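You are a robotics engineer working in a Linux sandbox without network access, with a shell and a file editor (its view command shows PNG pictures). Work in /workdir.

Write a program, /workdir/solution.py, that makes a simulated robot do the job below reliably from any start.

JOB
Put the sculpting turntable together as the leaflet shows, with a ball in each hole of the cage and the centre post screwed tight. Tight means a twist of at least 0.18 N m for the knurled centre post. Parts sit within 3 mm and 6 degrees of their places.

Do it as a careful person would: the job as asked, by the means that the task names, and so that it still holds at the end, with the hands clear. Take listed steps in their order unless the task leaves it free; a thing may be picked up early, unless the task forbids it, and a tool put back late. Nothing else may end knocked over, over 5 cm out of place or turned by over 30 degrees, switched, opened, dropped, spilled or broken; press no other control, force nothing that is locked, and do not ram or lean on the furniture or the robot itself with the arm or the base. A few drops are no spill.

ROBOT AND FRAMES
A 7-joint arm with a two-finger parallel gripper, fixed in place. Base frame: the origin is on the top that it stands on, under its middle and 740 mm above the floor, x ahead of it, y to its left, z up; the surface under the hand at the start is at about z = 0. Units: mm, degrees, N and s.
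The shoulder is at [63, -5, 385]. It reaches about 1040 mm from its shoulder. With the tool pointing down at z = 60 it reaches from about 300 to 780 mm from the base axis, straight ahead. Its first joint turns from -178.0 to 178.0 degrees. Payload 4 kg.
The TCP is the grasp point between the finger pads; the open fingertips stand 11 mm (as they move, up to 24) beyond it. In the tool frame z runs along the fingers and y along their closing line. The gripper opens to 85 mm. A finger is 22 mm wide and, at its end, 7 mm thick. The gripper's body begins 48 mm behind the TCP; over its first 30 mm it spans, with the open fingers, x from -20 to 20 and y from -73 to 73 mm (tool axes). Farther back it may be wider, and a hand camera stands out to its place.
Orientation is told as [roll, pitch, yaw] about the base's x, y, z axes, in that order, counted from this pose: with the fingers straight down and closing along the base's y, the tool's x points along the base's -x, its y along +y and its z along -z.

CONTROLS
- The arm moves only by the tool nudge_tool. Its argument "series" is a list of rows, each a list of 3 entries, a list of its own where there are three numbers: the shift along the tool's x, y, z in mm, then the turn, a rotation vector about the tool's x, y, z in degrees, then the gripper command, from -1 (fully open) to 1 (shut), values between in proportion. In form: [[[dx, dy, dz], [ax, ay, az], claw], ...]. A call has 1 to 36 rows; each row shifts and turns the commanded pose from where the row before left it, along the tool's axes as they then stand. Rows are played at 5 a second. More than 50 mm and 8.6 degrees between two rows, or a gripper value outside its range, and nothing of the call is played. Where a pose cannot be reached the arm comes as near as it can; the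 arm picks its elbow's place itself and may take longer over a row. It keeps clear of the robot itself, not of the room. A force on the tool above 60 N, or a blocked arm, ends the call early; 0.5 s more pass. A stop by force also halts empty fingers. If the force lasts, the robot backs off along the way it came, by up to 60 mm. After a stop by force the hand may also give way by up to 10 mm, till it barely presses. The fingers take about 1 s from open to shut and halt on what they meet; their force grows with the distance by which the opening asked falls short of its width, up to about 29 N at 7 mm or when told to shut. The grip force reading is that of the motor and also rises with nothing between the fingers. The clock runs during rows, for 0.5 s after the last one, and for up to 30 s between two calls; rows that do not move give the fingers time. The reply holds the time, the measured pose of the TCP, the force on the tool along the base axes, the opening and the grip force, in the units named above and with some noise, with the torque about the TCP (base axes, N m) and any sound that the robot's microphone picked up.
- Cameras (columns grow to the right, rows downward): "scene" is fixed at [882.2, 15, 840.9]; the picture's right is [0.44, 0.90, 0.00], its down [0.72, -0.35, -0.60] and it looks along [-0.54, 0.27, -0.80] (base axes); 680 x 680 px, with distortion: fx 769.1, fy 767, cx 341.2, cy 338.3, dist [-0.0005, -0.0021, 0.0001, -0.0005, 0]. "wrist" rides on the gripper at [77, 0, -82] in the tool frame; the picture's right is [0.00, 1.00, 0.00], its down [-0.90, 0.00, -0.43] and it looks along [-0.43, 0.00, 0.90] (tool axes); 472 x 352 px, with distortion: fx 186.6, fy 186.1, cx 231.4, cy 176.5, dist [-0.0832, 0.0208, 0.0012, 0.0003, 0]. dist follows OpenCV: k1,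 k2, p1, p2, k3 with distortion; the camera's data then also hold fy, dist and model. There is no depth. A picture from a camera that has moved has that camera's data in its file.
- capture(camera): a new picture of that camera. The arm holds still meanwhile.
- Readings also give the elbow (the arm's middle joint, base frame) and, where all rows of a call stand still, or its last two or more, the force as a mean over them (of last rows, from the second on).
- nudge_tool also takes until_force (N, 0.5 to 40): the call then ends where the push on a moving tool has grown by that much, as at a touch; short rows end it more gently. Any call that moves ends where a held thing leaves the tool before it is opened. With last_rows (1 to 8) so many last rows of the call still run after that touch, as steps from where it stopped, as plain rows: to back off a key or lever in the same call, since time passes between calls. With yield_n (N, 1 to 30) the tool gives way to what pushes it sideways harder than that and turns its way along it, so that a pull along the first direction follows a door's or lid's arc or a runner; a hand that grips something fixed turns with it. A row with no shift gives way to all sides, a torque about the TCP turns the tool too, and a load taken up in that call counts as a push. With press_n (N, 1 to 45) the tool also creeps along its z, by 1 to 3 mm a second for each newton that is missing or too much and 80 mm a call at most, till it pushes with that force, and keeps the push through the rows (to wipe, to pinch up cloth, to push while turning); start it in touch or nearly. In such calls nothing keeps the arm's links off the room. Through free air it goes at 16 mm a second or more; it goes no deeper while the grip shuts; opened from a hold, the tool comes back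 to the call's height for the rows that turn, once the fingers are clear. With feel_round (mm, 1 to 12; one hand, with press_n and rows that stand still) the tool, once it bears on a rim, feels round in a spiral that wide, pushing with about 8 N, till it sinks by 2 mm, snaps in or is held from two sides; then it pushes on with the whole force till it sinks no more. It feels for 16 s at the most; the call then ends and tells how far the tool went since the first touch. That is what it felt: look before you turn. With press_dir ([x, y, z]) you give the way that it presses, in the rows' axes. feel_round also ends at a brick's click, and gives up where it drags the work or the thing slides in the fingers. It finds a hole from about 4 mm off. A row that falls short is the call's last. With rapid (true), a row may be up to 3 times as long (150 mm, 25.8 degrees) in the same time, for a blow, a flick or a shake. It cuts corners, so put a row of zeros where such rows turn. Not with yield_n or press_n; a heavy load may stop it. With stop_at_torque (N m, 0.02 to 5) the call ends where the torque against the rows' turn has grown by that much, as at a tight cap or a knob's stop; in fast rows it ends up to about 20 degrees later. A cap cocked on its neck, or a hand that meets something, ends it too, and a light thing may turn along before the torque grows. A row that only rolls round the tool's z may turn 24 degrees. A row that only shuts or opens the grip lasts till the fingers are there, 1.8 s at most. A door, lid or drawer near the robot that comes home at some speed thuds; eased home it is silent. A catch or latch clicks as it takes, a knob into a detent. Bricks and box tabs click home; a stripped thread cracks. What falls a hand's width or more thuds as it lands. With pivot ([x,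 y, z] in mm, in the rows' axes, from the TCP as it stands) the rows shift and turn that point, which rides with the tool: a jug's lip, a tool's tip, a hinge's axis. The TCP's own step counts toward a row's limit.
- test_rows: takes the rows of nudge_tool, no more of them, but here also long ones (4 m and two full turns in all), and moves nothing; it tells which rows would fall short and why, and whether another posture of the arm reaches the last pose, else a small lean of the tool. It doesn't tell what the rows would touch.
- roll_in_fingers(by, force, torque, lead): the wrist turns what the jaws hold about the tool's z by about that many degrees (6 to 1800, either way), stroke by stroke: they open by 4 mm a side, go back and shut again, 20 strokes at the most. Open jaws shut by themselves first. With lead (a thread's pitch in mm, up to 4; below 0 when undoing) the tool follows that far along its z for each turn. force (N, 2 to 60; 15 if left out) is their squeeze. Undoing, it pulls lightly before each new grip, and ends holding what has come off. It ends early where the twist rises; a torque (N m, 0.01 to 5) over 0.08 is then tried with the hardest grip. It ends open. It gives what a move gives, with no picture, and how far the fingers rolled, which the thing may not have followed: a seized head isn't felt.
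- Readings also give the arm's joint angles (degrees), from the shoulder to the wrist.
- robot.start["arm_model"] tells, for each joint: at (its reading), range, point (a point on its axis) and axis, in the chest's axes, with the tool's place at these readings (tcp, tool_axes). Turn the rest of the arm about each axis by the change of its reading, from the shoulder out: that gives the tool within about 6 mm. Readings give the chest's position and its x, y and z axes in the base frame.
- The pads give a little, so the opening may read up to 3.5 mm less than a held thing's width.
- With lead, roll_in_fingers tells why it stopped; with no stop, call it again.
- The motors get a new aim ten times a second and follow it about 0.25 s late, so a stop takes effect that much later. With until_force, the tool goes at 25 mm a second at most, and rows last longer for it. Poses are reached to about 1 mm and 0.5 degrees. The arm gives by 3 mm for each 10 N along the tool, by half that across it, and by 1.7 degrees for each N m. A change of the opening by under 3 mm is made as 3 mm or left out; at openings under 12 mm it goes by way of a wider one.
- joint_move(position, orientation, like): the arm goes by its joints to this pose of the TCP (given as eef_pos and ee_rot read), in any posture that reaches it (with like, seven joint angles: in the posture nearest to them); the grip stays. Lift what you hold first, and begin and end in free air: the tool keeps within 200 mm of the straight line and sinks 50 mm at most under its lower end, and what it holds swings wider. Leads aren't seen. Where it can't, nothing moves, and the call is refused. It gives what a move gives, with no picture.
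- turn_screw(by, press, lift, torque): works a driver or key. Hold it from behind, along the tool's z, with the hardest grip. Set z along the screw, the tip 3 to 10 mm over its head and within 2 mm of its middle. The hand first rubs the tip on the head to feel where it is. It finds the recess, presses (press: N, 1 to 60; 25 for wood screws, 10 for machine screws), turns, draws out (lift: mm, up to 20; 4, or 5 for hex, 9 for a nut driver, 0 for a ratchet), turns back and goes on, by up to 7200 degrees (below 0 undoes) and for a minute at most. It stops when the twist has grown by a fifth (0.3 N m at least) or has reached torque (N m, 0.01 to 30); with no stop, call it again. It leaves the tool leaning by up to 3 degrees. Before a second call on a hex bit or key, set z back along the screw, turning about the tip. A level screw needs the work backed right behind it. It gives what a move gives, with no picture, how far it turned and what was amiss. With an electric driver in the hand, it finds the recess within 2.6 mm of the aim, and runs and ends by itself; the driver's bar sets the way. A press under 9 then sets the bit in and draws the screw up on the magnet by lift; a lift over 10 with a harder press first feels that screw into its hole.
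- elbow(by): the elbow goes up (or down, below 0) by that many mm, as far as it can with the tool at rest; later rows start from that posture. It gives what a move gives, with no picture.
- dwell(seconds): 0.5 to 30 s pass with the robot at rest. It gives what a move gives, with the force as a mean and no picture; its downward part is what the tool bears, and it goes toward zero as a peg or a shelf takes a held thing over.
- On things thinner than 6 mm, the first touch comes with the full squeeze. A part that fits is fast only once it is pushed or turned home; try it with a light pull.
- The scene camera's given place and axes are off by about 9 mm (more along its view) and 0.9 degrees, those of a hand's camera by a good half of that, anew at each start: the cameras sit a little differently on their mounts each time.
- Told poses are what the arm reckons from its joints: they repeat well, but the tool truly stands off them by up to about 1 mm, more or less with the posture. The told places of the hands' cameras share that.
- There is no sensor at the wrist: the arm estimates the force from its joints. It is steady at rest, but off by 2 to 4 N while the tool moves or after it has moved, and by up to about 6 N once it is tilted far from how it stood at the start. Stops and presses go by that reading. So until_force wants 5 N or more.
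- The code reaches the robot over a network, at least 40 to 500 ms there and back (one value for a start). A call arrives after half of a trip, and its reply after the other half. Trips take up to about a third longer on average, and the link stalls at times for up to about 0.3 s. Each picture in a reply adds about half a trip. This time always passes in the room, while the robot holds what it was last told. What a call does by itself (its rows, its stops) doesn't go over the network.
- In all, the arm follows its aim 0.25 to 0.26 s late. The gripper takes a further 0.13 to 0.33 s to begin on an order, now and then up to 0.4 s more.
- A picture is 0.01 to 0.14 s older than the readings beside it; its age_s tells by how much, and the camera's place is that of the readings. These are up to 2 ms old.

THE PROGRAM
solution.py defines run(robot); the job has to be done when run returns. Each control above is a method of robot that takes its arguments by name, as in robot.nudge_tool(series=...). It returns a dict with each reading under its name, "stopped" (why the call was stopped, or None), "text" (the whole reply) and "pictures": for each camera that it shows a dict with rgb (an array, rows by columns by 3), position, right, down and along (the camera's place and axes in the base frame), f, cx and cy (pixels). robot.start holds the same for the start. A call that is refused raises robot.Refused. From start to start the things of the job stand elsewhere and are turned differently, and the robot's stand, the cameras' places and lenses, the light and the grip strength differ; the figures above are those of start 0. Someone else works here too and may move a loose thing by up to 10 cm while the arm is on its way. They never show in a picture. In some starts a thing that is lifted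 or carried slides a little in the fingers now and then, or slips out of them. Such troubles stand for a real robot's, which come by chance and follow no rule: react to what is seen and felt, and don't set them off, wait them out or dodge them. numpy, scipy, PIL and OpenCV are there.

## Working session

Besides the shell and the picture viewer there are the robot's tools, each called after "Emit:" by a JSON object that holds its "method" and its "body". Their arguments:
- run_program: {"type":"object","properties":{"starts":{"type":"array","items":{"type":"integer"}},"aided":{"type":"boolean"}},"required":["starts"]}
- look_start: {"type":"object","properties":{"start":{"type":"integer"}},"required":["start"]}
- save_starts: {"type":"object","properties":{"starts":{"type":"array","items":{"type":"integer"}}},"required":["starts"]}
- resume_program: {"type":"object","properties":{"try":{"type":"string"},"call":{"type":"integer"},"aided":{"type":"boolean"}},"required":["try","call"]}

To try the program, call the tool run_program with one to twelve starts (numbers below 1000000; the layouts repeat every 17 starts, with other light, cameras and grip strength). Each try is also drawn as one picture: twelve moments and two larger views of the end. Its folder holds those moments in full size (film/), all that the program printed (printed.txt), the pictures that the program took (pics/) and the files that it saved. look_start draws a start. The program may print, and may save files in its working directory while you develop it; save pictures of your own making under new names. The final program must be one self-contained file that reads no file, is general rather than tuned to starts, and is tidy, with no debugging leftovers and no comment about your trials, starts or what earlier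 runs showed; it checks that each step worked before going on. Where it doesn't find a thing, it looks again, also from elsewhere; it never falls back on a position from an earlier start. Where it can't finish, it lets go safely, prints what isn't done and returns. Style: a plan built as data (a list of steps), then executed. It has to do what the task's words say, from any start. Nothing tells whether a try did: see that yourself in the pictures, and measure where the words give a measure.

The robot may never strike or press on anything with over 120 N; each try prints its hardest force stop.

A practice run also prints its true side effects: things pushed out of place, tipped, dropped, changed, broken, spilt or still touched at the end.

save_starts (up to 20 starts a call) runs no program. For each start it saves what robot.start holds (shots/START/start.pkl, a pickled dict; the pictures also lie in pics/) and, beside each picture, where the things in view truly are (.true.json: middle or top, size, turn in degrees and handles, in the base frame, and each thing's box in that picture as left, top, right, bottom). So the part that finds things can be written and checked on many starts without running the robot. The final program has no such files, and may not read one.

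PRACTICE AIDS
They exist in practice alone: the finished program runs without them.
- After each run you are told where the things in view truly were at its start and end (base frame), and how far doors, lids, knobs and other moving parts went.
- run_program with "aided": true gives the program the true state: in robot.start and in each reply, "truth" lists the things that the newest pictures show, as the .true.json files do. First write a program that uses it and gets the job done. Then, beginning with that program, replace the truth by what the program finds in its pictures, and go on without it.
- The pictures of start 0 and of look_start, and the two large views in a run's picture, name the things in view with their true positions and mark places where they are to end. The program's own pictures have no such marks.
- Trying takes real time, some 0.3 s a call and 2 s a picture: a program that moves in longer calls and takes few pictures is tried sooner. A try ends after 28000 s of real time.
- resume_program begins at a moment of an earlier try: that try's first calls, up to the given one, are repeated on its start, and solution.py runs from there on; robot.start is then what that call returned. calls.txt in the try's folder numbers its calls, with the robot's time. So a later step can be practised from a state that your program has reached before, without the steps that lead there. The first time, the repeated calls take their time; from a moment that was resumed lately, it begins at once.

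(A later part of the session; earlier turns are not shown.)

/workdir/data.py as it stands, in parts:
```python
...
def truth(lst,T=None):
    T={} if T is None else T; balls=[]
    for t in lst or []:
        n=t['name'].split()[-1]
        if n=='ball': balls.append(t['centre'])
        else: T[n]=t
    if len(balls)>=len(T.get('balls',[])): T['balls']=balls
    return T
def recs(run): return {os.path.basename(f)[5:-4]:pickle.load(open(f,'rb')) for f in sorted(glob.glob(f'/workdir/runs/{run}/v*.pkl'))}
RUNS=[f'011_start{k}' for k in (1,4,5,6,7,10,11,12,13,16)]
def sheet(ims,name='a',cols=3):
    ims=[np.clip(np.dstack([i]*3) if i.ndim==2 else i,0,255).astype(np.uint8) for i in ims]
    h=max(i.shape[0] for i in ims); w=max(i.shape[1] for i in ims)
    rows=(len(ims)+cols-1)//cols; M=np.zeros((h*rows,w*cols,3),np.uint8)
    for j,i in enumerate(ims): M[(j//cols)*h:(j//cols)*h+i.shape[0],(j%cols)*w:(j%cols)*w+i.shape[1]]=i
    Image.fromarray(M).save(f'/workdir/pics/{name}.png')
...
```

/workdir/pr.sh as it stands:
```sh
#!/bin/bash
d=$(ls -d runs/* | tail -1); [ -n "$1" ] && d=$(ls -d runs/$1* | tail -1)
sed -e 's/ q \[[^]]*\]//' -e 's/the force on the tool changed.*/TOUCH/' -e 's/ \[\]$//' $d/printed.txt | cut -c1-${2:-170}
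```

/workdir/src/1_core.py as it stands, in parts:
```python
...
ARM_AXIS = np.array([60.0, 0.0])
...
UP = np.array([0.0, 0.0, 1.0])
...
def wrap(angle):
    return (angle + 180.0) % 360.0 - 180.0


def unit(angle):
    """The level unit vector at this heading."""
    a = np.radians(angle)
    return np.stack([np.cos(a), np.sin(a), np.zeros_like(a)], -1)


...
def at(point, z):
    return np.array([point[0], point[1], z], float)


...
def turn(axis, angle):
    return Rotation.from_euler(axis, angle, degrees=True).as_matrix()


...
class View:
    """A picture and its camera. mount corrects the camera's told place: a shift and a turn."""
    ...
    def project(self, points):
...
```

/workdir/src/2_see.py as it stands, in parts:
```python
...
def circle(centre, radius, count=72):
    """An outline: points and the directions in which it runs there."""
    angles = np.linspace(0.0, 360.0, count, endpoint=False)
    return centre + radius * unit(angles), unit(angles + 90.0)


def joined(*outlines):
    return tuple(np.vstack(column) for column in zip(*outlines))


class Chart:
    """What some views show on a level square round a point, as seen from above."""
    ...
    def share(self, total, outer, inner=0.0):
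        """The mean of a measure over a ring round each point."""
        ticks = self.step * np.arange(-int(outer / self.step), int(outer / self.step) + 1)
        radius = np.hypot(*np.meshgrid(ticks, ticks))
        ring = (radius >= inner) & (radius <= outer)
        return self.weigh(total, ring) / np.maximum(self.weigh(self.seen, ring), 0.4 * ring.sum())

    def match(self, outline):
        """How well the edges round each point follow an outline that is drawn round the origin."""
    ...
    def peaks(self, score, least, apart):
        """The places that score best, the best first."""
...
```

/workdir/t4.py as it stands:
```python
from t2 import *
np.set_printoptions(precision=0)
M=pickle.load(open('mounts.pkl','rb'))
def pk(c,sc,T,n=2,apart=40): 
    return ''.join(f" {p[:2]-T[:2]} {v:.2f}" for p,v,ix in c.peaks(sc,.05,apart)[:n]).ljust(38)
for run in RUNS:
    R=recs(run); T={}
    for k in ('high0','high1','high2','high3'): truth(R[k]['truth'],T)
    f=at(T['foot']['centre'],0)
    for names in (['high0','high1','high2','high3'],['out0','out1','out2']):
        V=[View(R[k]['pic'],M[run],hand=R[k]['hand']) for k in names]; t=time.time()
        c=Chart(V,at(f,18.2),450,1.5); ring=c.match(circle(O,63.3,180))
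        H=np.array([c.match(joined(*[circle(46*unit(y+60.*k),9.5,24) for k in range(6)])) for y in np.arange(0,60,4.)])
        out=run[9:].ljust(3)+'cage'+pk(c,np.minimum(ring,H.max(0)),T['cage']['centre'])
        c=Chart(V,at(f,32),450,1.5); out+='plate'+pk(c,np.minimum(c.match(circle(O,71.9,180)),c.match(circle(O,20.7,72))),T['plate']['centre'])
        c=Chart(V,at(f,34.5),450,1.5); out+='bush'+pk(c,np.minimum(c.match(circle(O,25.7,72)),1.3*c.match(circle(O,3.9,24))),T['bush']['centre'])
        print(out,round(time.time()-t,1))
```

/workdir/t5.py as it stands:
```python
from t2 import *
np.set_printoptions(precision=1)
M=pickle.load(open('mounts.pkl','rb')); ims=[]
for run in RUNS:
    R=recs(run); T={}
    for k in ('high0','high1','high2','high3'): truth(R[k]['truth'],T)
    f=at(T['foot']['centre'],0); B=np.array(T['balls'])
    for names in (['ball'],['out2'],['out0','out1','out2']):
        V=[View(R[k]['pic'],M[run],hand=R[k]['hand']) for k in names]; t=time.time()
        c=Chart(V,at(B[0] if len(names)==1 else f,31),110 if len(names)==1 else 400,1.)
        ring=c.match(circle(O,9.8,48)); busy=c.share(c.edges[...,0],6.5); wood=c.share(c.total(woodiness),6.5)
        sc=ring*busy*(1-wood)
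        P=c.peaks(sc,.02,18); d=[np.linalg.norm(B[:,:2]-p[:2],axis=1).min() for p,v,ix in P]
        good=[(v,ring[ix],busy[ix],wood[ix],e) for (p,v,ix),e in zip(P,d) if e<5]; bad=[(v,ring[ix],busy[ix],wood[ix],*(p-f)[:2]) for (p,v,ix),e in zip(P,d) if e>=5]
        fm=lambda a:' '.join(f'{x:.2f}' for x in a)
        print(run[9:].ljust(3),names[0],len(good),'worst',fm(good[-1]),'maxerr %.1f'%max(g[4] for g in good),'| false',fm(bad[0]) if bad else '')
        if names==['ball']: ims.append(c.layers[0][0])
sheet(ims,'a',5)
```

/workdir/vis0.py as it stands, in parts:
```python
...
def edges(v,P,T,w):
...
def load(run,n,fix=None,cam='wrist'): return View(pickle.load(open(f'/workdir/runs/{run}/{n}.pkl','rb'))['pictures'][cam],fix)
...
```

View /workdir/pics/a.png

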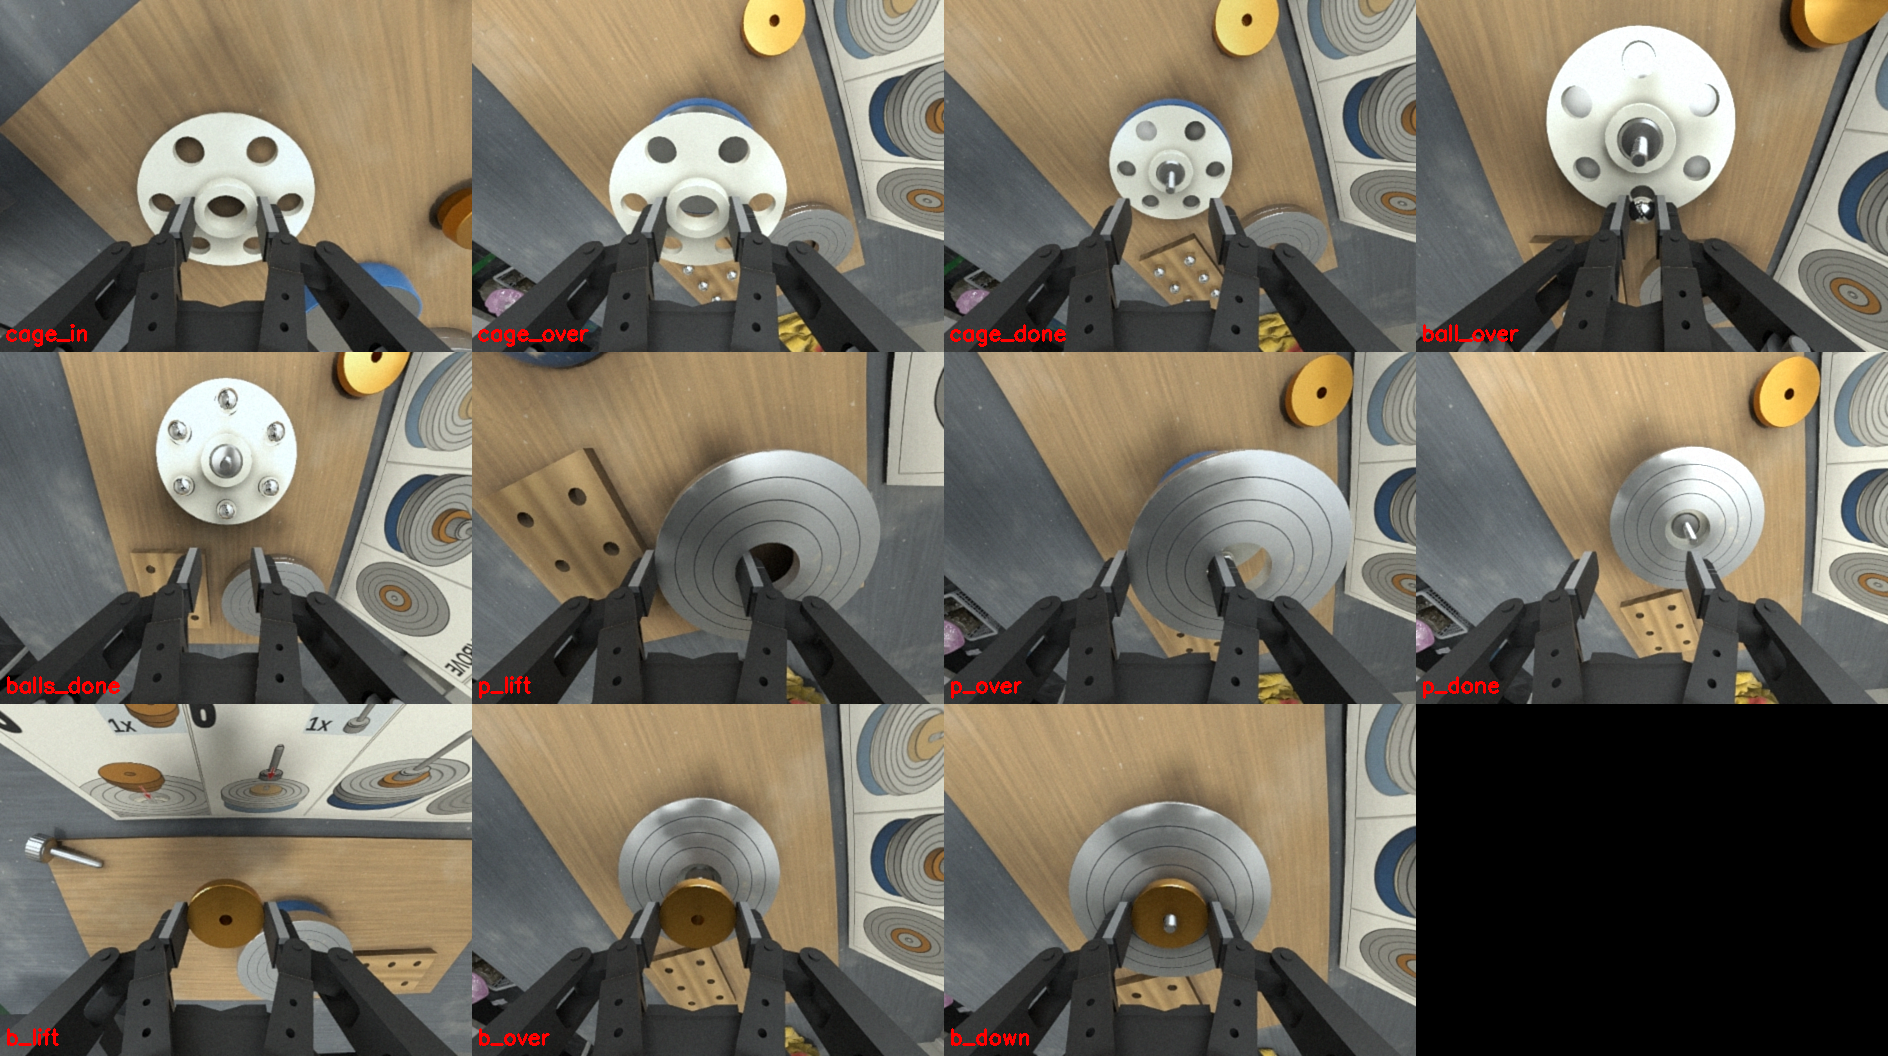

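```bash
cd /workdir && sed -i 's/else f,31)/else f,35.5)/; s/circle(O,9.8,48)/circle(O,8,48)/; s/0\],6.5)/0],6)/; s/woodiness),6.5)/woodiness),6)/' t5.py && python3 t5.py | awk '{print}' | cut -c1-110
cat > t6.py <<'E'
from t2 import *
np.set_printoptions(precision=1)
M=pickle.load(open('mounts.pkl','rb')); ims=[]
def seg(a,b,n): 
    a,b=np.array(a,float),np.array(b,float); return np.linspace(a,b,n),np.tile((b-a)/np.linalg.norm(b-a),(n,1))
flat=joined(*[seg((x0,s*y0,0),(x1,s*y1,0),n) for s in (1,-1) for x0,y0,x1,y1,n in ((-34,15,-22,15,12),(-16,4.5,32,4,44))],seg((-35,-14,0),(-35,14,0),16),seg((-21,-14,0),(-21,-6,0),6),seg((-21,14,0),(-21,6,0),6))
for run in RUNS:
    R=recs(run); T={}
    for k in ('high0','high1','high2','high3'): truth(R[k]['truth'],T)
    f=at(T['foot']['centre'],0); p0=np.array(truth(R['post0']['truth'])['post']['centre']); out=f"{run[9:]:3} {p0} t{T['post']['tilt']}"
    for names in (['out0'],['post0'],['post0','post1']):
        V=[View(R[k]['pic'],M[run],hand=R[k]['hand']) for k in names]; t=time.time()
        c=Chart(V,at(p0,17),150,1.5)
        H=np.arange(0,360,7.5); S=np.array([c.match(tuple(a@turn('z',h).T for a in flat)) for h in H])
        P=c.peaks(S.max(0),.05,30)
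        out+=' |'+''.join(f" {(p-p0)[:2]} h{H[S[:,ix[0],ix[1]].argmax()]:.0f} {v:.2f}" for p,v,ix in P[:2])
        if len(names)==1: ims.append(c.layers[0][0][40:-40,40:-40].repeat(2,0).repeat(2,1))
    print(out)
sheet(ims,'a',8)
E
python3 t6.py
```

```text
1   ball 6 worst 0.49 0.60 0.84 0.02 2.24 maxerr 3.2 | false 0.24 0.31 0.78 0.00 66.00 -31.00
1   out2 6 worst 0.49 0.65 0.78 0.03 1.41 maxerr 1.4 | false 0.26 0.33 0.81 0.00 66.00 -26.00
1   out0 6 worst 0.47 0.64 0.78 0.06 2.24 maxerr 2.2 | false 0.34 0.54 0.64 0.00 139.00 220.00
4   ball 6 worst 0.61 0.65 0.93 0.00 1.41 maxerr 2.0 | false 0.22 0.30 0.71 -0.00 68.00 -31.00
4   out2 6 worst 0.59 0.79 0.74 0.00 1.41 maxerr 1.4 | false 0.26 0.33 0.77 -0.00 70.00 -20.00
4   out0 6 worst 0.56 0.69 0.81 0.00 1.41 maxerr 2.2 | false 0.36 0.54 0.67 0.00 143.00 222.00
5   ball 6 worst 0.60 0.66 0.91 -0.00 1.41 maxerr 1.4 | false 0.26 0.33 0.77 0.00 25.00 -5.00
5   out2 6 worst 0.48 0.65 0.74 0.00 1.41 maxerr 1.4 | false 0.20 0.27 0.74 -0.00 71.00 -19.00
5   out0 6 worst 0.41 0.59 0.69 0.00 1.00 maxerr 1.0 | false 0.31 0.59 0.52 0.00 139.00 218.00
6   ball 6 worst 0.56 0.63 0.89 0.00 1.00 maxerr 2.2 | false 0.24 0.32 0.75 0.00 68.00 -29.00
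6   out2 6 worst 0.59 0.81 0.73 0.00 2.00 maxerr 2.2 | false 0.23 0.31 0.74 0.00 70.00 -18.00
6   out0 6 worst 0.54 0.72 0.74 0.00 1.00 maxerr 1.0 | false 0.32 0.55 0.57 0.00 140.00 222.00
7   ball 6 worst 0.59 0.65 0.91 0.00 0.00 maxerr 1.4 | false 0.24 0.27 0.90 -0.00 -27.00 -66.00
7   out2 6 worst 0.52 0.64 0.82 0.00 1.00 maxerr 1.4 | false 0.16 0.23 0.70 -0.00 -19.00 -69.00
7   out0 6 worst 0.49 0.61 0.80 0.01 0.00 maxerr 1.4 | false 0.60 0.82 0.73 0.00 114.00 332.00
10  ball 6 worst 0.61 0.68 0.91 -0.00 1.00 maxerr 1.4 | false 0.26 0.33 0.79 0.00 68.00 -29.00
10  out2 6 worst 0.41 0.63 0.68 0.03 1.41 maxerr 2.2 | false 0.20 0.27 0.73 -0.00 68.00 -24.00
10  out0 6 worst 0.44 0.64 0.71 0.03 1.41 maxerr 1.4 | false 0.34 0.56 0.60 0.00 -294.00 123.00
11  ball 6 worst 0.52 0.63 0.82 0.00 1.41 maxerr 1.4 | false 0.24 0.37 0.66 0.00 73.00 6.00
11  out2 6 worst 0.45 0.60 0.79 0.05 1.41 maxerr 2.2 | false 0.25 0.31 0.80 0.00 67.00 -26.00
11  out0 6 worst 0.45 0.61 0.80 0.07 1.00 maxerr 1.4 | false 0.36 0.61 0.59 -0.00 144.00 220.00
12  ball 6 worst 0.57 0.64 0.92 0.03 1.41 maxerr 1.4 | false 0.28 0.39 0.73 0.00 25.00 -4.00
12  out2 6 worst 0.41 0.60 0.71 0.03 1.00 maxerr 1.4 | false 0.19 0.28 0.68 0.00 72.00 -18.00
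12  out0 6 worst 0.39 0.55 0.73 0.03 1.00 maxerr 1.4 | false 0.32 0.62 0.52 -0.00 208.00 218.00
13  ball 6 worst 0.62 0.72 0.87 0.00 0.00 maxerr 1.0 | false 0.25 0.32 0.79 0.00 67.00 -29.00
13  out2 6 worst 0.54 0.76 0.71 0.00 1.00 maxerr 1.4 | false 0.24 0.32 0.76 0.00 67.00 -24.00
13  out0 6 worst 0.55 0.76 0.72 0.00 1.00 maxerr 1.0 | false 0.33 0.57 0.57 0.00 141.00 221.00
16  ball 6 worst 0.58 0.65 0.91 0.02 0.00 maxerr 1.4 | false 0.24 0.32 0.76 0.02 67.00 -29.00
16  out2 6 worst 0.52 0.81 0.67 0.04 0.00 maxerr 1.4 | false 0.26 0.33 0.79 -0.00 68.00 -24.00
16  out0 6 worst 0.45 0.66 0.71 0.03 1.41 maxerr 1.4 | false 0.31 0.56 0.55 0.01 137.00 220.00
1   [172. 314.  23.] t102 | [-3.  -4.5] h210 0.62 [ -54. -132.] h90 0.42 | [-7.5 -4.5] h210 0.56 [ 48.  103.5] h180 0.42 | [118.5 118.5] h180 0.70 [ 88.5 118.5] h180 0.53
4   [141. 453.  21.] t106 | [0. 6.] h90 0.59 [115.5  31.5] h172 0.49 | [-1.5 -6. ] h82 0.66 [84.  10.5] h180 0.58 | [139.5  82.5] h218 0.63 [ 66. 132.] h270 0.60
5   [ 61. 450.  17.] t113 | [  90.  -139.5] h45 0.43 [139.5  43.5] h352 0.42 | [ 130.5 -112.5] h195 0.47 [102.   22.5] h180 0.47 | [ 91.5 132. ] h270 0.58 [139.5  61.5] h210 0.57
6   [ 86. 340.  11.] t100 | [ 3.  -1.5] h270 0.66 [132.  81.] h180 0.43 | [ 1.5 -1.5] h262 0.55 [  30.  -133.5] h90 0.50 | [  30. -150.] h90 0.64 [  96. -150.] h60 0.56
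7   [ 377. -125.   17.] t88 | [0.  7.5] h262 0.63 [ -3.  -22.5] h82 0.45 | [0.  7.5] h262 0.59 [ -4.5 -22.5] h82 0.42 | [ 103.5 -136.5] h135 0.60 [0.  1.5] h262 0.56
10  [133. 365.  23.] t102 | [0. 0.] h278 0.66 [121.5  78. ] h352 0.51 | [-1.5 -1.5] h278 0.66 [132.  -85.5] h158 0.45 | [135. 126.] h225 0.69 [ 73.5 133.5] h270 0.62
11  [100. 400.  11.] t100 | [ 3.  -1.5] h82 0.80 [  18. -132.] h90 0.45 | [ 1.5 -3. ] h82 0.78 [133.5 -63. ] h195 0.46 | [ 1.5 -3. ] h82 0.72 [105.  133.5] h270 0.60
12  [ 68. 439.  17.] t113 | [-1.5 -6. ] h255 0.49 [ 133.5 -100.5] h180 0.41 | [ 132.  -100.5] h180 0.50 [99. 33.] h180 0.44 | [142.5 133.5] h270 0.56 [  63. -150.] h60 0.55
13  [189. 410.  20.] t109 | [0.  7.5] h82 0.57 [66. 33.] h345 0.54 | [-3.  -4.5] h82 0.70 [81.  31.5] h172 0.61 | [135.   13.5] h180 0.60 [ 105. -150.] h142 0.58
16  [ 81. 423.  18.] t87 | [-4.5 -1.5] h30 0.69 [135.   67.5] h172 0.60 | [-6. -3.] h30 0.56 [69. 48.] h180 0.45 | [-1.5 -1.5] h30 0.66 [ 73.5 132. ] h270 0.63
```

View /workdir/pics/a.png

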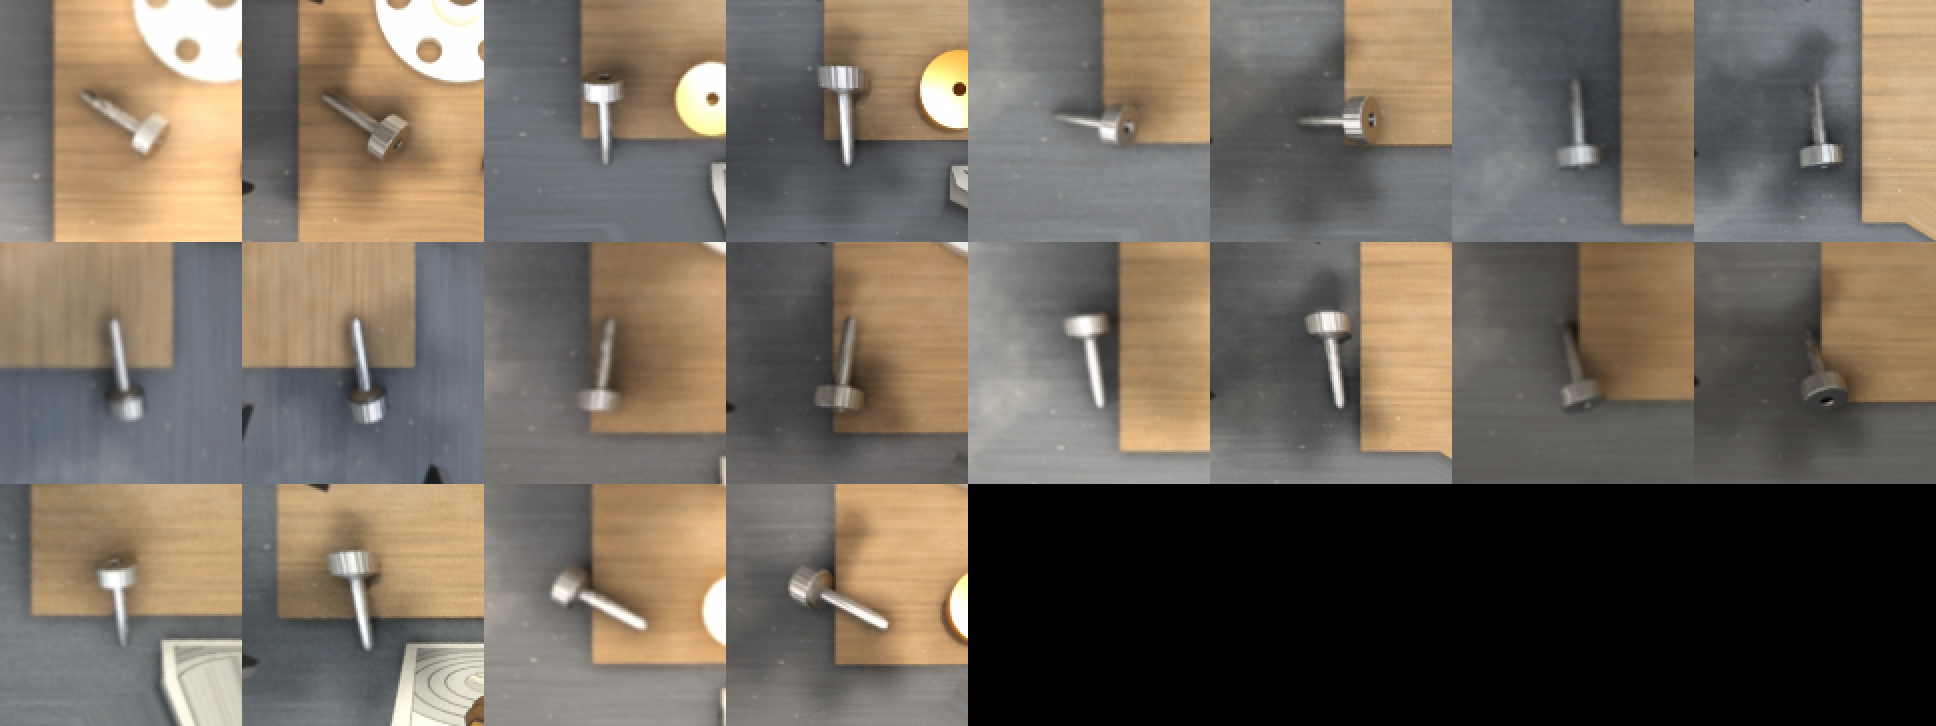

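```bash
cd /workdir && cat > t7.py <<'E'
from t2 import *
np.set_printoptions(precision=1)
M=pickle.load(open('mounts.pkl','rb')); ims=[]
def post_axis(s): return np.sin(np.radians(s[4]))*unit(s[3])+np.cos(np.radians(s[4]))*UP
def post(s,eye,RH=15.3,HH=13.5,RP=4.6):
    axis=post_axis(s); base=s[:3]-35*axis
    ahead=(eye-base)@axis; out=eye-base-ahead*axis; far=np.linalg.norm(out); out=out/far; side=np.cross(axis,out)
    pieces=[]
    for along,radius in ((np.linspace(1.5,12,6),np.full(6,RH)),(np.linspace(19,68,24),np.interp(np.linspace(19,68,24),(60,70),(RP,2.5)))):
        hidden=(along>HH)&((along-HH)*(far-RH)<RH*(HH-ahead))
        for sg in (-1,1): pieces.append((base+along[:,None]*axis+radius[:,None]*(sg*side+out*radius[:,None]/far),np.outer(~hidden,axis)))
    a=np.radians(np.arange(0,360,15.))[:,None]; spoke=np.cos(a)*out+np.sin(a)*side; run=np.cos(a)*side-np.sin(a)*out
    for along,faces in ((0,ahead<-15),(HH,ahead>HH+15)):
        pieces.append((base+along*axis+RH*spoke,run*((np.cos(a)>0)|faces)*((along==0)|(np.cos(a)>-.9))))
    pieces.append((np.tile(base+70*axis,(2,1)),np.tile(side,(2,1))))
    return joined(*pieces)
def cast(outline,eye,centre):
    P,T=outline; k=T.any(1); P,T=P[k],T[k]
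    f=lambda P:eye+(P-eye)*((eye[2]-centre[2])/(eye[2]-P[:,2:]))-centre
    return f(P),f(P+.1*T)-f(P)
LIES=((23,102),(11,100),(17,113),(17,88))
def search(V,c0,half=30):
    C=[Chart([v],at(c0,17),half+45,1.5) for v in V]; inside=np.linalg.norm(C[0].points-at(c0,17),axis=-1)<=half; best=[]
    for z,tilt in LIES:
        for h in np.arange(0,360,7.5):
            s=np.r_[c0[:2],z,h,tilt]
            sc=sum(c.match(cast(post(s,v.origin),v.origin,at(c0,17))) for c,v in zip(C,V))*inside/len(V)
            ix=np.unravel_index(sc.argmax(),sc.shape); best.append((sc[ix],np.r_[C[0].points[ix][:2],z,h,tilt]))
    best.sort(key=lambda b:-b[0]); return best
if __name__=='__main__':
  for run in RUNS:
    R=recs(run); T={}
    for k in ('high0','high1','high2','high3'): truth(R[k]['truth'],T)
    f=at(T['foot']['centre'],0); p0=np.array(truth(R['post0']['truth'])['post']['centre']); out=f"{run[9:]:3} {p0} t{T['post']['tilt']}"
    W=lambda names:[View(R[k]['pic'],M[run],hand=R[k]['hand']) for k in names]
    c=Chart(W(['out0','out1','out2']),at(f,20),460,2.); E=np.stack([c.share(c.edges[...,k],20) for k in range(3)],-1); an=E[...,0]-np.hypot(E[...,1],E[...,2])
    L=(c.points-f)@turn('z',T['board']['yaw']); ok=(abs(L[...,0])<420)&(L[...,1]>-220)&(L[...,1]<160)&(np.linalg.norm(c.points[...,:2]-ARM_AXIS,axis=-1)>240)
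    for n,r in (('foot',100),('cage',85),('plate',95),('bush',48)): ok&=np.linalg.norm(c.points[...,:2]-truth(R['out0']['truth'],T)[n]['centre'][:2],axis=-1)>r
    ok&=~((abs(L[...,0]-180)<85)&(abs(L[...,1]+75)<65))
    out+=' anomaly'+''.join(f" {(p-p0)[:2]} {v:.2f}" for p,v,ix in c.peaks(an*ok,.01,50)[:3])
    for names in (['out0'],['post0','post1']):
        V=W(names); t=time.time()
        B=search(V,p0+(12,-9,0)); sc,s=B[0]; other=next(b[0] for b in B if abs(wrap(b[1][3]-s[3]))>30)
        out+=f"\n     {sc:.2f}/{other:.2f} {s-np.r_[p0,0,0]} {time.time()-t:.1f}s"
    s,q=fit(V,post,s,np.array([10,10,5,20,10]),(3,2,1.5)); out+=f' fit {s-np.r_[p0,0,0]} q{q:.2f}'
    print(out)
    for v in V:
        P,Tn=post(s,v.origin); uv=v.project(P[Tn.any(1)]); o=uv.mean(0)-40; im=cv2.warpAffine(v.lens['rgb'],np.array([[1/3,0,o[0]],[0,1/3,o[1]]]),(240,240),flags=cv2.INTER_CUBIC|cv2.WARP_INVERSE_MAP)
        for u in uv: cv2.circle(im,tuple(np.round((u-o)*24).astype(int).tolist()),8,(255,0,0),-1,cv2.LINE_AA,3)
        ims.append(im)
  sheet(ims,'a',8)
E
python3 t7.py
```

```text
1   [172. 314.  23.] t102 anomaly [18.  4.] 0.52 [570.  98.] 0.30 [-34. -26.] 0.27
     0.54/0.40 [  0.   -1.5   0.  210.  102. ] 0.7s
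     0.55/0.34 [  0.   -1.5   0.  217.5 102. ] 1.3s fit [  0.1  -1.7  -1.3 213.5 102.6] q0.62
4   [141. 453.  21.] t106 anomaly [ -1. -25.] 0.62 [17. 23.] 0.39 [ 591. -269.] 0.25
     0.54/0.35 [ -1.5   3.  -10.   90.  100. ] 0.6s
     0.57/0.46 [  0.  -3.  -4.  90. 113.] 1.3s fit [  1.2  -1.3  -1.3  92.1 105.4] q0.50
5   [ 61. 450.  17.] t113 anomaly [25. -2.] 0.49 [ 617. -266.] 0.28 [617.   2.] 0.25
     0.40/0.39 [  0.    0.    0.  187.5 113. ] 0.7s
     0.54/0.36 [ -1.5   0.    0.  187.5 113. ] 1.3s fit [  0.5  -1.9  -0.9 187.5 114. ] q0.43
6   [ 86. 340.  11.] t100 anomaly [10. 26.] 0.56 [656.  76.] 0.31 [ 642. -202.] 0.27
     0.58/0.42 [  1.5   1.5   0.  262.5 100. ] 0.7s
     0.56/0.32 [  1.5   1.5   0.  262.5 100. ] 1.3s fit [  0.8   1.1   0.1 261.  101.2] q0.64
7   [ 377. -125.   17.] t88 anomaly [-1. 13.] 0.49 [  51. -521.] 0.30 [-241. -601.] 0.26
     0.57/0.37 [  0.    1.5   0.  262.5  88. ] 0.7s
     0.55/0.40 [  0.    1.5   0.  262.5  88. ] 1.4s fit [  0.9   2.   -4.7 263.   94.1] q0.40
10  [133. 365.  23.] t102 anomaly [-3. 33.] 0.52 [ 713. -167.] 0.29 [ 597. -227.] 0.25
     0.63/0.45 [ -1.5   1.5 -12.  277.5 100. ] 0.7s
     0.51/0.35 [  0.    1.5   0.  277.5 102. ] 1.4s fit [  0.5   0.1   0.8 273.2 100.7] q0.60
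11  [100. 400.  11.] t100 anomaly [  0. -32.] 0.62 [ 632. -216.] 0.26 [556.  76.] 0.25
     0.75/0.47 [  1.5   0.    0.   82.5 100. ] 0.8s
     0.69/0.45 [  1.5   0.    0.   82.5 100. ] 1.9s fit [ 1.5 -0.   0.3 83.3 99.4] q0.61
12  [ 68. 439.  17.] t113 anomaly [ 8. 19.] 0.47 [ 614. -259.] 0.26 [610.  11.] 0.24
     0.48/0.31 [  0.    0.    0.  247.5 113. ] 0.9s
     0.40/0.22 [  3.   0.   0. 255. 113.] 1.9s fit [  1.9  -0.   -0.4 250.2 114.5] q0.53
13  [189. 410.  20.] t109 anomaly [ -3. -24.] 0.62 [27. 16.] 0.35 [ 659. -206.] 0.31
     0.51/0.35 [ -1.5  -1.5  -3.   82.5 113. ] 0.9s
     0.60/0.44 [  0.   -1.5  -3.   82.5 113. ] 1.9s fit [ -0.4  -0.8  -1.8  87.7 109.9] q0.49
16  [ 81. 423.  18.] t87 anomaly [-21. -17.] 0.53 [515.  53.] 0.29 [597.  29.] 0.26
     0.64/0.49 [  0.   0.   5.  30. 102.] 0.9s
     0.60/0.44 [ 0.  0. -1. 30. 88.] 1.5s fit [-0.1 -0.6 -1.5 27.9 88.8] q0.59
```

View /workdir/pics/a.png

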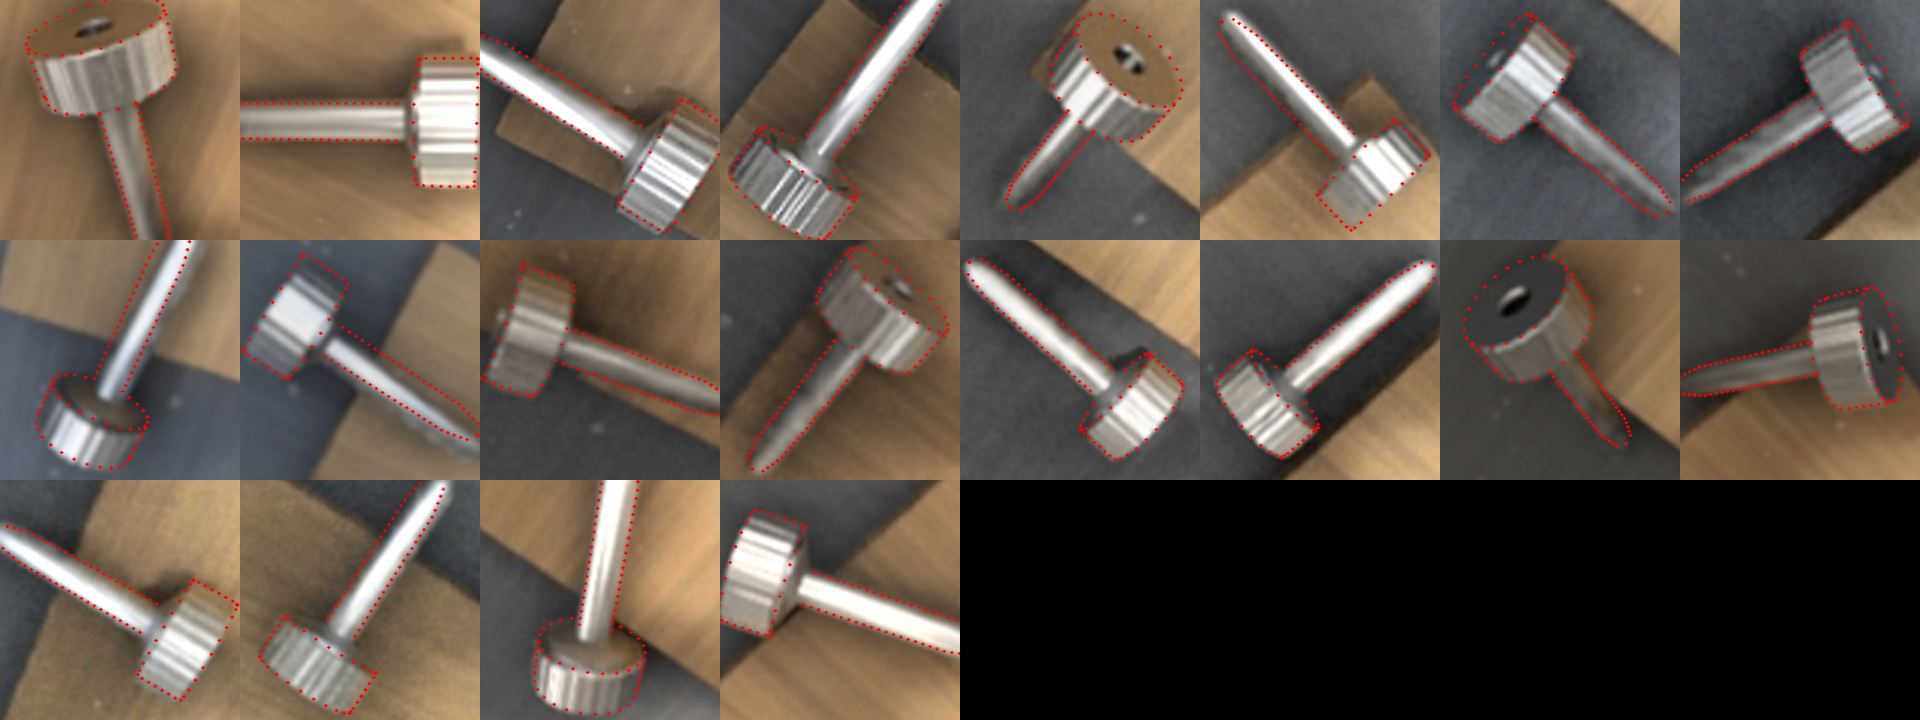

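```bash
cd /workdir
for r in 006 008 009; do echo "== $r"; cat runs/${r}_start0/solution.py | grep -v '^import\|^from\|^sys' | cut -c1-210; done; ./pr.sh 006 150 | tail -48
```

```text
== 006
def run(robot):
    a=A(robot); a.last=robot.dwell(seconds=.5); a.claw=claw(62)
    R=down(-20); off=-R[:2,1]*44.3
    c=np.array([569.,381.])+off
    a.go([*c,130],R); 
    for z in (110,100,90,80,70):
        a.go([*c,z],R); print(z); tell(a,'plate')
    c=np.array(truth(tell(a,'plate'),'plate')[0]['centre'][:2])+off
    fine(a,np.array([*c,60]),R,.6)
    a.go([*c,21+ext(55)],R,step=2,until_force=6); a.show('in'); a.snap('p_in')
    a.grip(1); a.show('grip'); a.snap('p_spread')
    a.go([*c,60],R,step=5); a.last=robot.dwell(seconds=1); a.show('lift'); a.snap('p_lift'); tell(a,'plate')
    a.go([*c,130],R,step=15); a.show('lift'); tell(a,'plate')
    c=np.array([380,318])+off
    a.go([*c,130],R,step=25); a.show('over'); a.snap('p_over'); tell(a,'plate')
    fine(a,np.array([*c,90]),R,.6); a.show('90'); a.snap('p_90')
    a.go([*c,66],R,step=2,until_force=8); a.show('down');  a.snap('p_down'); tell(a,'plate')
    a.grip(claw(60),2); a.show('rel'); a.snap('p_rel'); tell(a,'plate')
    a.go([*c,130],R,step=10); a.show('up'); a.snap('p_done'); tell(a,'plate','cage')
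    a.claw=claw(64)
    c=np.array([298.,437]); R=down(-90)
    a.go([*c,130],R); a.go([*c,70],R)
    c=np.array(truth(tell(a,'bush'),'bush')[0]['centre'][:2])
    fine(a,np.array([*c,60]),R,.6)
    a.go([*c,27+ext(52)],R,step=2,until_force=6); a.show('in'); a.snap('b_in')
    a.grip(1); a.show('grip'); 
    a.go([*c,135],R,step=25); a.show('lift'); a.snap('b_lift'); tell(a,'bush')
    c=np.array([380,318]); R=down(-20)
    a.go([*c,135],R); fine(a,np.array([*c,125]),R,.5); a.show('over'); a.snap('b_over'); tell(a,'bush')
    a.go([*c,80],R,step=2,until_force=8); a.show('down');  a.snap('b_down'); tell(a,'bush','plate')
== 008
def lean(yaw,l): return down(yaw)@Rot.from_euler('y',l,degrees=True).as_matrix()
def run(robot):
    a=A(robot); a.last=robot.dwell(seconds=.5); a.claw=claw(30)
    c=np.array([114.7,450.5,23.]); h,t=np.radians([-24.4,100])
    ax=np.array([np.sin(t)*np.cos(h),np.sin(t)*np.sin(h),np.cos(t)])
    lam=10
    R=lean(-24.4+180,-lam); print(R.round(2))
    G=c-2*ax
    d=(G[2]-13.5-11*np.sin(np.radians(lam)))/np.cos(np.radians(lam))
    p=G-R[:,2]*(24.3-d); print('d',d,p)
    a.go(p-R[:,2]*60,R); a.show()
    r=robot.test_rows(series=[[[0,0,60],[0,0,0],0],[[0,0,-160],[0,0,0],0],[[0,0,0],[0,0,170],0],[[0,0,0],[0,0,170],0],[[900,0,0],[0,0,0],0]]); print(r)
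    fine(a,p-R[:,2]*20,R,.6); a.snap('pre')
    a.go(p,R,step=2,until_force=6); a.show('in')
    a.grip(1); a.show('grip'); a.snap('grip')
    a.go(a.p+[0,0,110],R,step=25); a.show('lift'); a.snap('lift'); tell(a,'post')
    spot=np.array([560,243,24.]); b=np.degrees(np.arctan2(243,500))
    a.go([400,200,170],down(b-180),turn=6); a.show()
    R2=lean(b-180,65); print(R2.round(2))
    axt=R.T@ax; bt=R.T@(c-35*ax-p)
    ax2=R2@axt; rho=np.arccos(ax2[2]); print('rho',np.degrees(rho))
    q=spot+[0,0,16*np.sin(rho)]-R2@bt
    a.go(q+[0,0,80],R2,turn=6); a.show('leaned'); tell(a,'post')
    a.go(q+[0,0,10],R2,step=15); a.show('low');
    a.go(q-[0,0,4],R2,step=2,until_force=6); a.show('touch'); print(q); a.snap('touch');a.snap('touch_s','scene'); tell(a,'post')
    a.grip(claw(26),3); a.show('open'); a.snap('open'); tell(a,'post')
    a.go(a.p-R2[:,2]*50+[0,0,20],R2,step=10); a.show('back'); tell(a,'post')
    a.go(a.p+[0,0,90],R2); a.go([560,243,150],down(b-180)); a.snap('stand'); tell(a,'post')
== 009
def run(robot):
    a=A(robot); a.last=robot.dwell(seconds=.5); a.claw=claw(46)
    c=np.array([559.3,242.8]); R=down(-154)
    fine(a,np.r_[c,75],R,.6)
    a.go([*c,27+ext(32)],R,step=2,until_force=6); a.show('in')
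    a.grip(1); a.show('grip'); a.snap('grip')
    a.go([*c,130],R,step=25); a.show('lift'); tell(a,'post')
    c=np.array([380,318.]); R=down(-140)
    a.go([*c,130],R); fine(a,np.r_[c,116],R,.5); a.show('over'); a.snap('over'); tell(a,'post')
    a.go([*c,100],R,step=1.5,until_force=6); a.show('touch'); a.snap('touch');tell(a,'post')
    for k in range(2):
        a.last=robot.nudge_tool(series=[[[0,0,0],[0,0,20],1]]*5,press_n=5,stop_at_torque=.15); a.show('turn')
    tell(a,'post')
    for k in range(4):
        a.last=robot.roll_in_fingers(by=900,force=20,torque=.3,lead=1.25); a.show('roll'); print(a.last['text'].split('chest axes')[1][50:]); print({k:v for k,v in a.last.items() if k not in('text','truth')}.ke
    a.snap('end')
110
   truth aluminium turntable plate [569.0, 381.0, 22.0] -15.0 0 [12.0, 32.0]
100
   truth aluminium turntable plate [598.0, 373.0, 22.0] -15.0 0 [12.0, 32.0]
90
   truth aluminium turntable plate [598.0, 373.0, 22.0] -15.0 0 [12.0, 32.0]
80
   truth aluminium turntable plate [598.0, 373.0, 22.0] -15.0 0 [12.0, 32.0]
70
   truth aluminium turntable plate [598.0, 373.0, 22.0] -15.0 0 [12.0, 32.0]
   truth aluminium turntable plate [598.0, 373.0, 22.0] -15.0 0 [12.0, 32.0]
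in t 198.0 [582.5, 331.3, 40.5] [-0.3, 0.0, -20.2] F [1.5, -1.4, 2.1] T [0.24, 0.25, 0.15] op 62.4 ff 0.1 stop None
grip t 201.1 [582.2, 331.7, 41.2] [-0.1, -0.1, -20.1] F [0.8, -0.7, 2.8] T [0.14, 0.01, 0.06] op 53.6 ff 28.7 stop None
lift t 205.4 [583.8, 331.3, 59.7] [-0.2, -0.2, -20.1] F [0.9, -1.1, -4.9] T [-0.14, 0.33, -0.03] op 53.6 ff 28.5 stop None
   truth aluminium turntable plate [599.0, 374.0, 40.0] -15.0 0 [30.0, 51.0]
lift t 207.9 [582.5, 330.6, 130.4] [0.1, 0.2, -20.1] F [0.9, -0.4, -5.1] T [-0.13, 0.38, 0.08] op 53.6 ff 28.2 stop None
   truth aluminium turntable plate [597.0, 373.0, 111.0] -15.0 0 [101.0, 122.0]
over t 210.9 [364.6, 276.0, 129.3] [0.1, 0.2, -20.1] F [0.2, -1.4, -3.6] T [0.02, 0.09, -0.05] op 53.6 ff 28.1 stop None
   truth aluminium turntable plate [380.0, 319.0, 110.0] -15.0 0 [100.0, 121.0]
90 t 214.4 [365.1, 276.0, 89.9] [0.1, 0.1, -20.2] F [-0.1, -1.2, -2.8] T [0.03, 0.2, 0.08] op 53.6 ff 28.3 stop None
down t 218.0 [364.7, 276.2, 71.9] [0.2, 0.0, -19.7] F [-0.4, -1.3, -0.2] T [0.07, -0.04, 0.1] op 53.6 ff 28.6 stop stopped in row 12: TOUCH
   truth aluminium turntable plate [379.0, 319.0, 53.0] -15.0 0 [43.0, 64.0]
rel t 220.1 [363.8, 273.5, 70.9] [-0.1, 0.1, -19.8] F [-1.3, -4.6, 0.6] T [0.08, -0.12, 0.06] op 59.6 ff 0.1 stop None
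   truth aluminium turntable plate [379.0, 318.0, 53.0] -15.0 0 [43.0, 63.0]
up t 222.7 [365.5, 278.7, 131.3] [0.2, 0.0, -19.7] F [1.7, -0.9, 0.2] T [0.08, 0.25, 0.1] op 60.4 ff 0.0 stop None
   truth aluminium turntable plate [379.0, 318.0, 53.0] -15.0 0 [43.0, 63.0]
   truth white ball cage [381.0, 318.0, 42.0] -1.0 0 [34.0, 50.0]
   truth bronze bush [298.0, 437.0, 23.0] -4.0 0 [12.0, 35.0]
in t 234.1 [297.4, 437.9, 48.1] [-0.2, 0.1, -89.7] F [-0.7, -0.3, 1.4] T [-0.06, -0.06, 0.17] op 64.4 ff 0.1 stop None
grip t 237.2 [297.5, 437.3, 48.4] [-0.2, 0.1, -89.7] F [-0.8, -0.9, 3.0] T [0.0, -0.01, 0.14] op 51.6 ff 29.0 stop None
lift t 238.8 [297.0, 436.7, 134.3] [0.3, 0.1, -90.1] F [-0.3, -0.4, -2.7] T [0.08, 0.11, 0.01] op 51.6 ff 28.5 stop None
   truth bronze bush [297.0, 436.0, 109.0] -4.0 0 [97.0, 120.0]
over t 244.0 [379.9, 318.1, 124.9] [-0.1, -0.3, -20.2] F [0.6, -0.8, -1.7] T [0.04, 0.1, 0.09] op 51.6 ff 28.4 stop None
   truth bronze bush [381.0, 318.0, 100.0] 66.0 0 [88.0, 111.0]
down t 249.8 [380.2, 317.7, 87.2] [0.0, 0.2, -20.2] F [0.1, -1.2, -1.7] T [0.14, 0.07, 0.09] op 51.6 ff 28.8 stop stopped in row 22: TOUCH
   truth bronze bush [381.0, 318.0, 62.0] 66.0 0 [51.0, 74.0]
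   truth aluminium turntable plate [381.0, 317.0, 53.0] -14.0 0 [43.0, 63.0]
```

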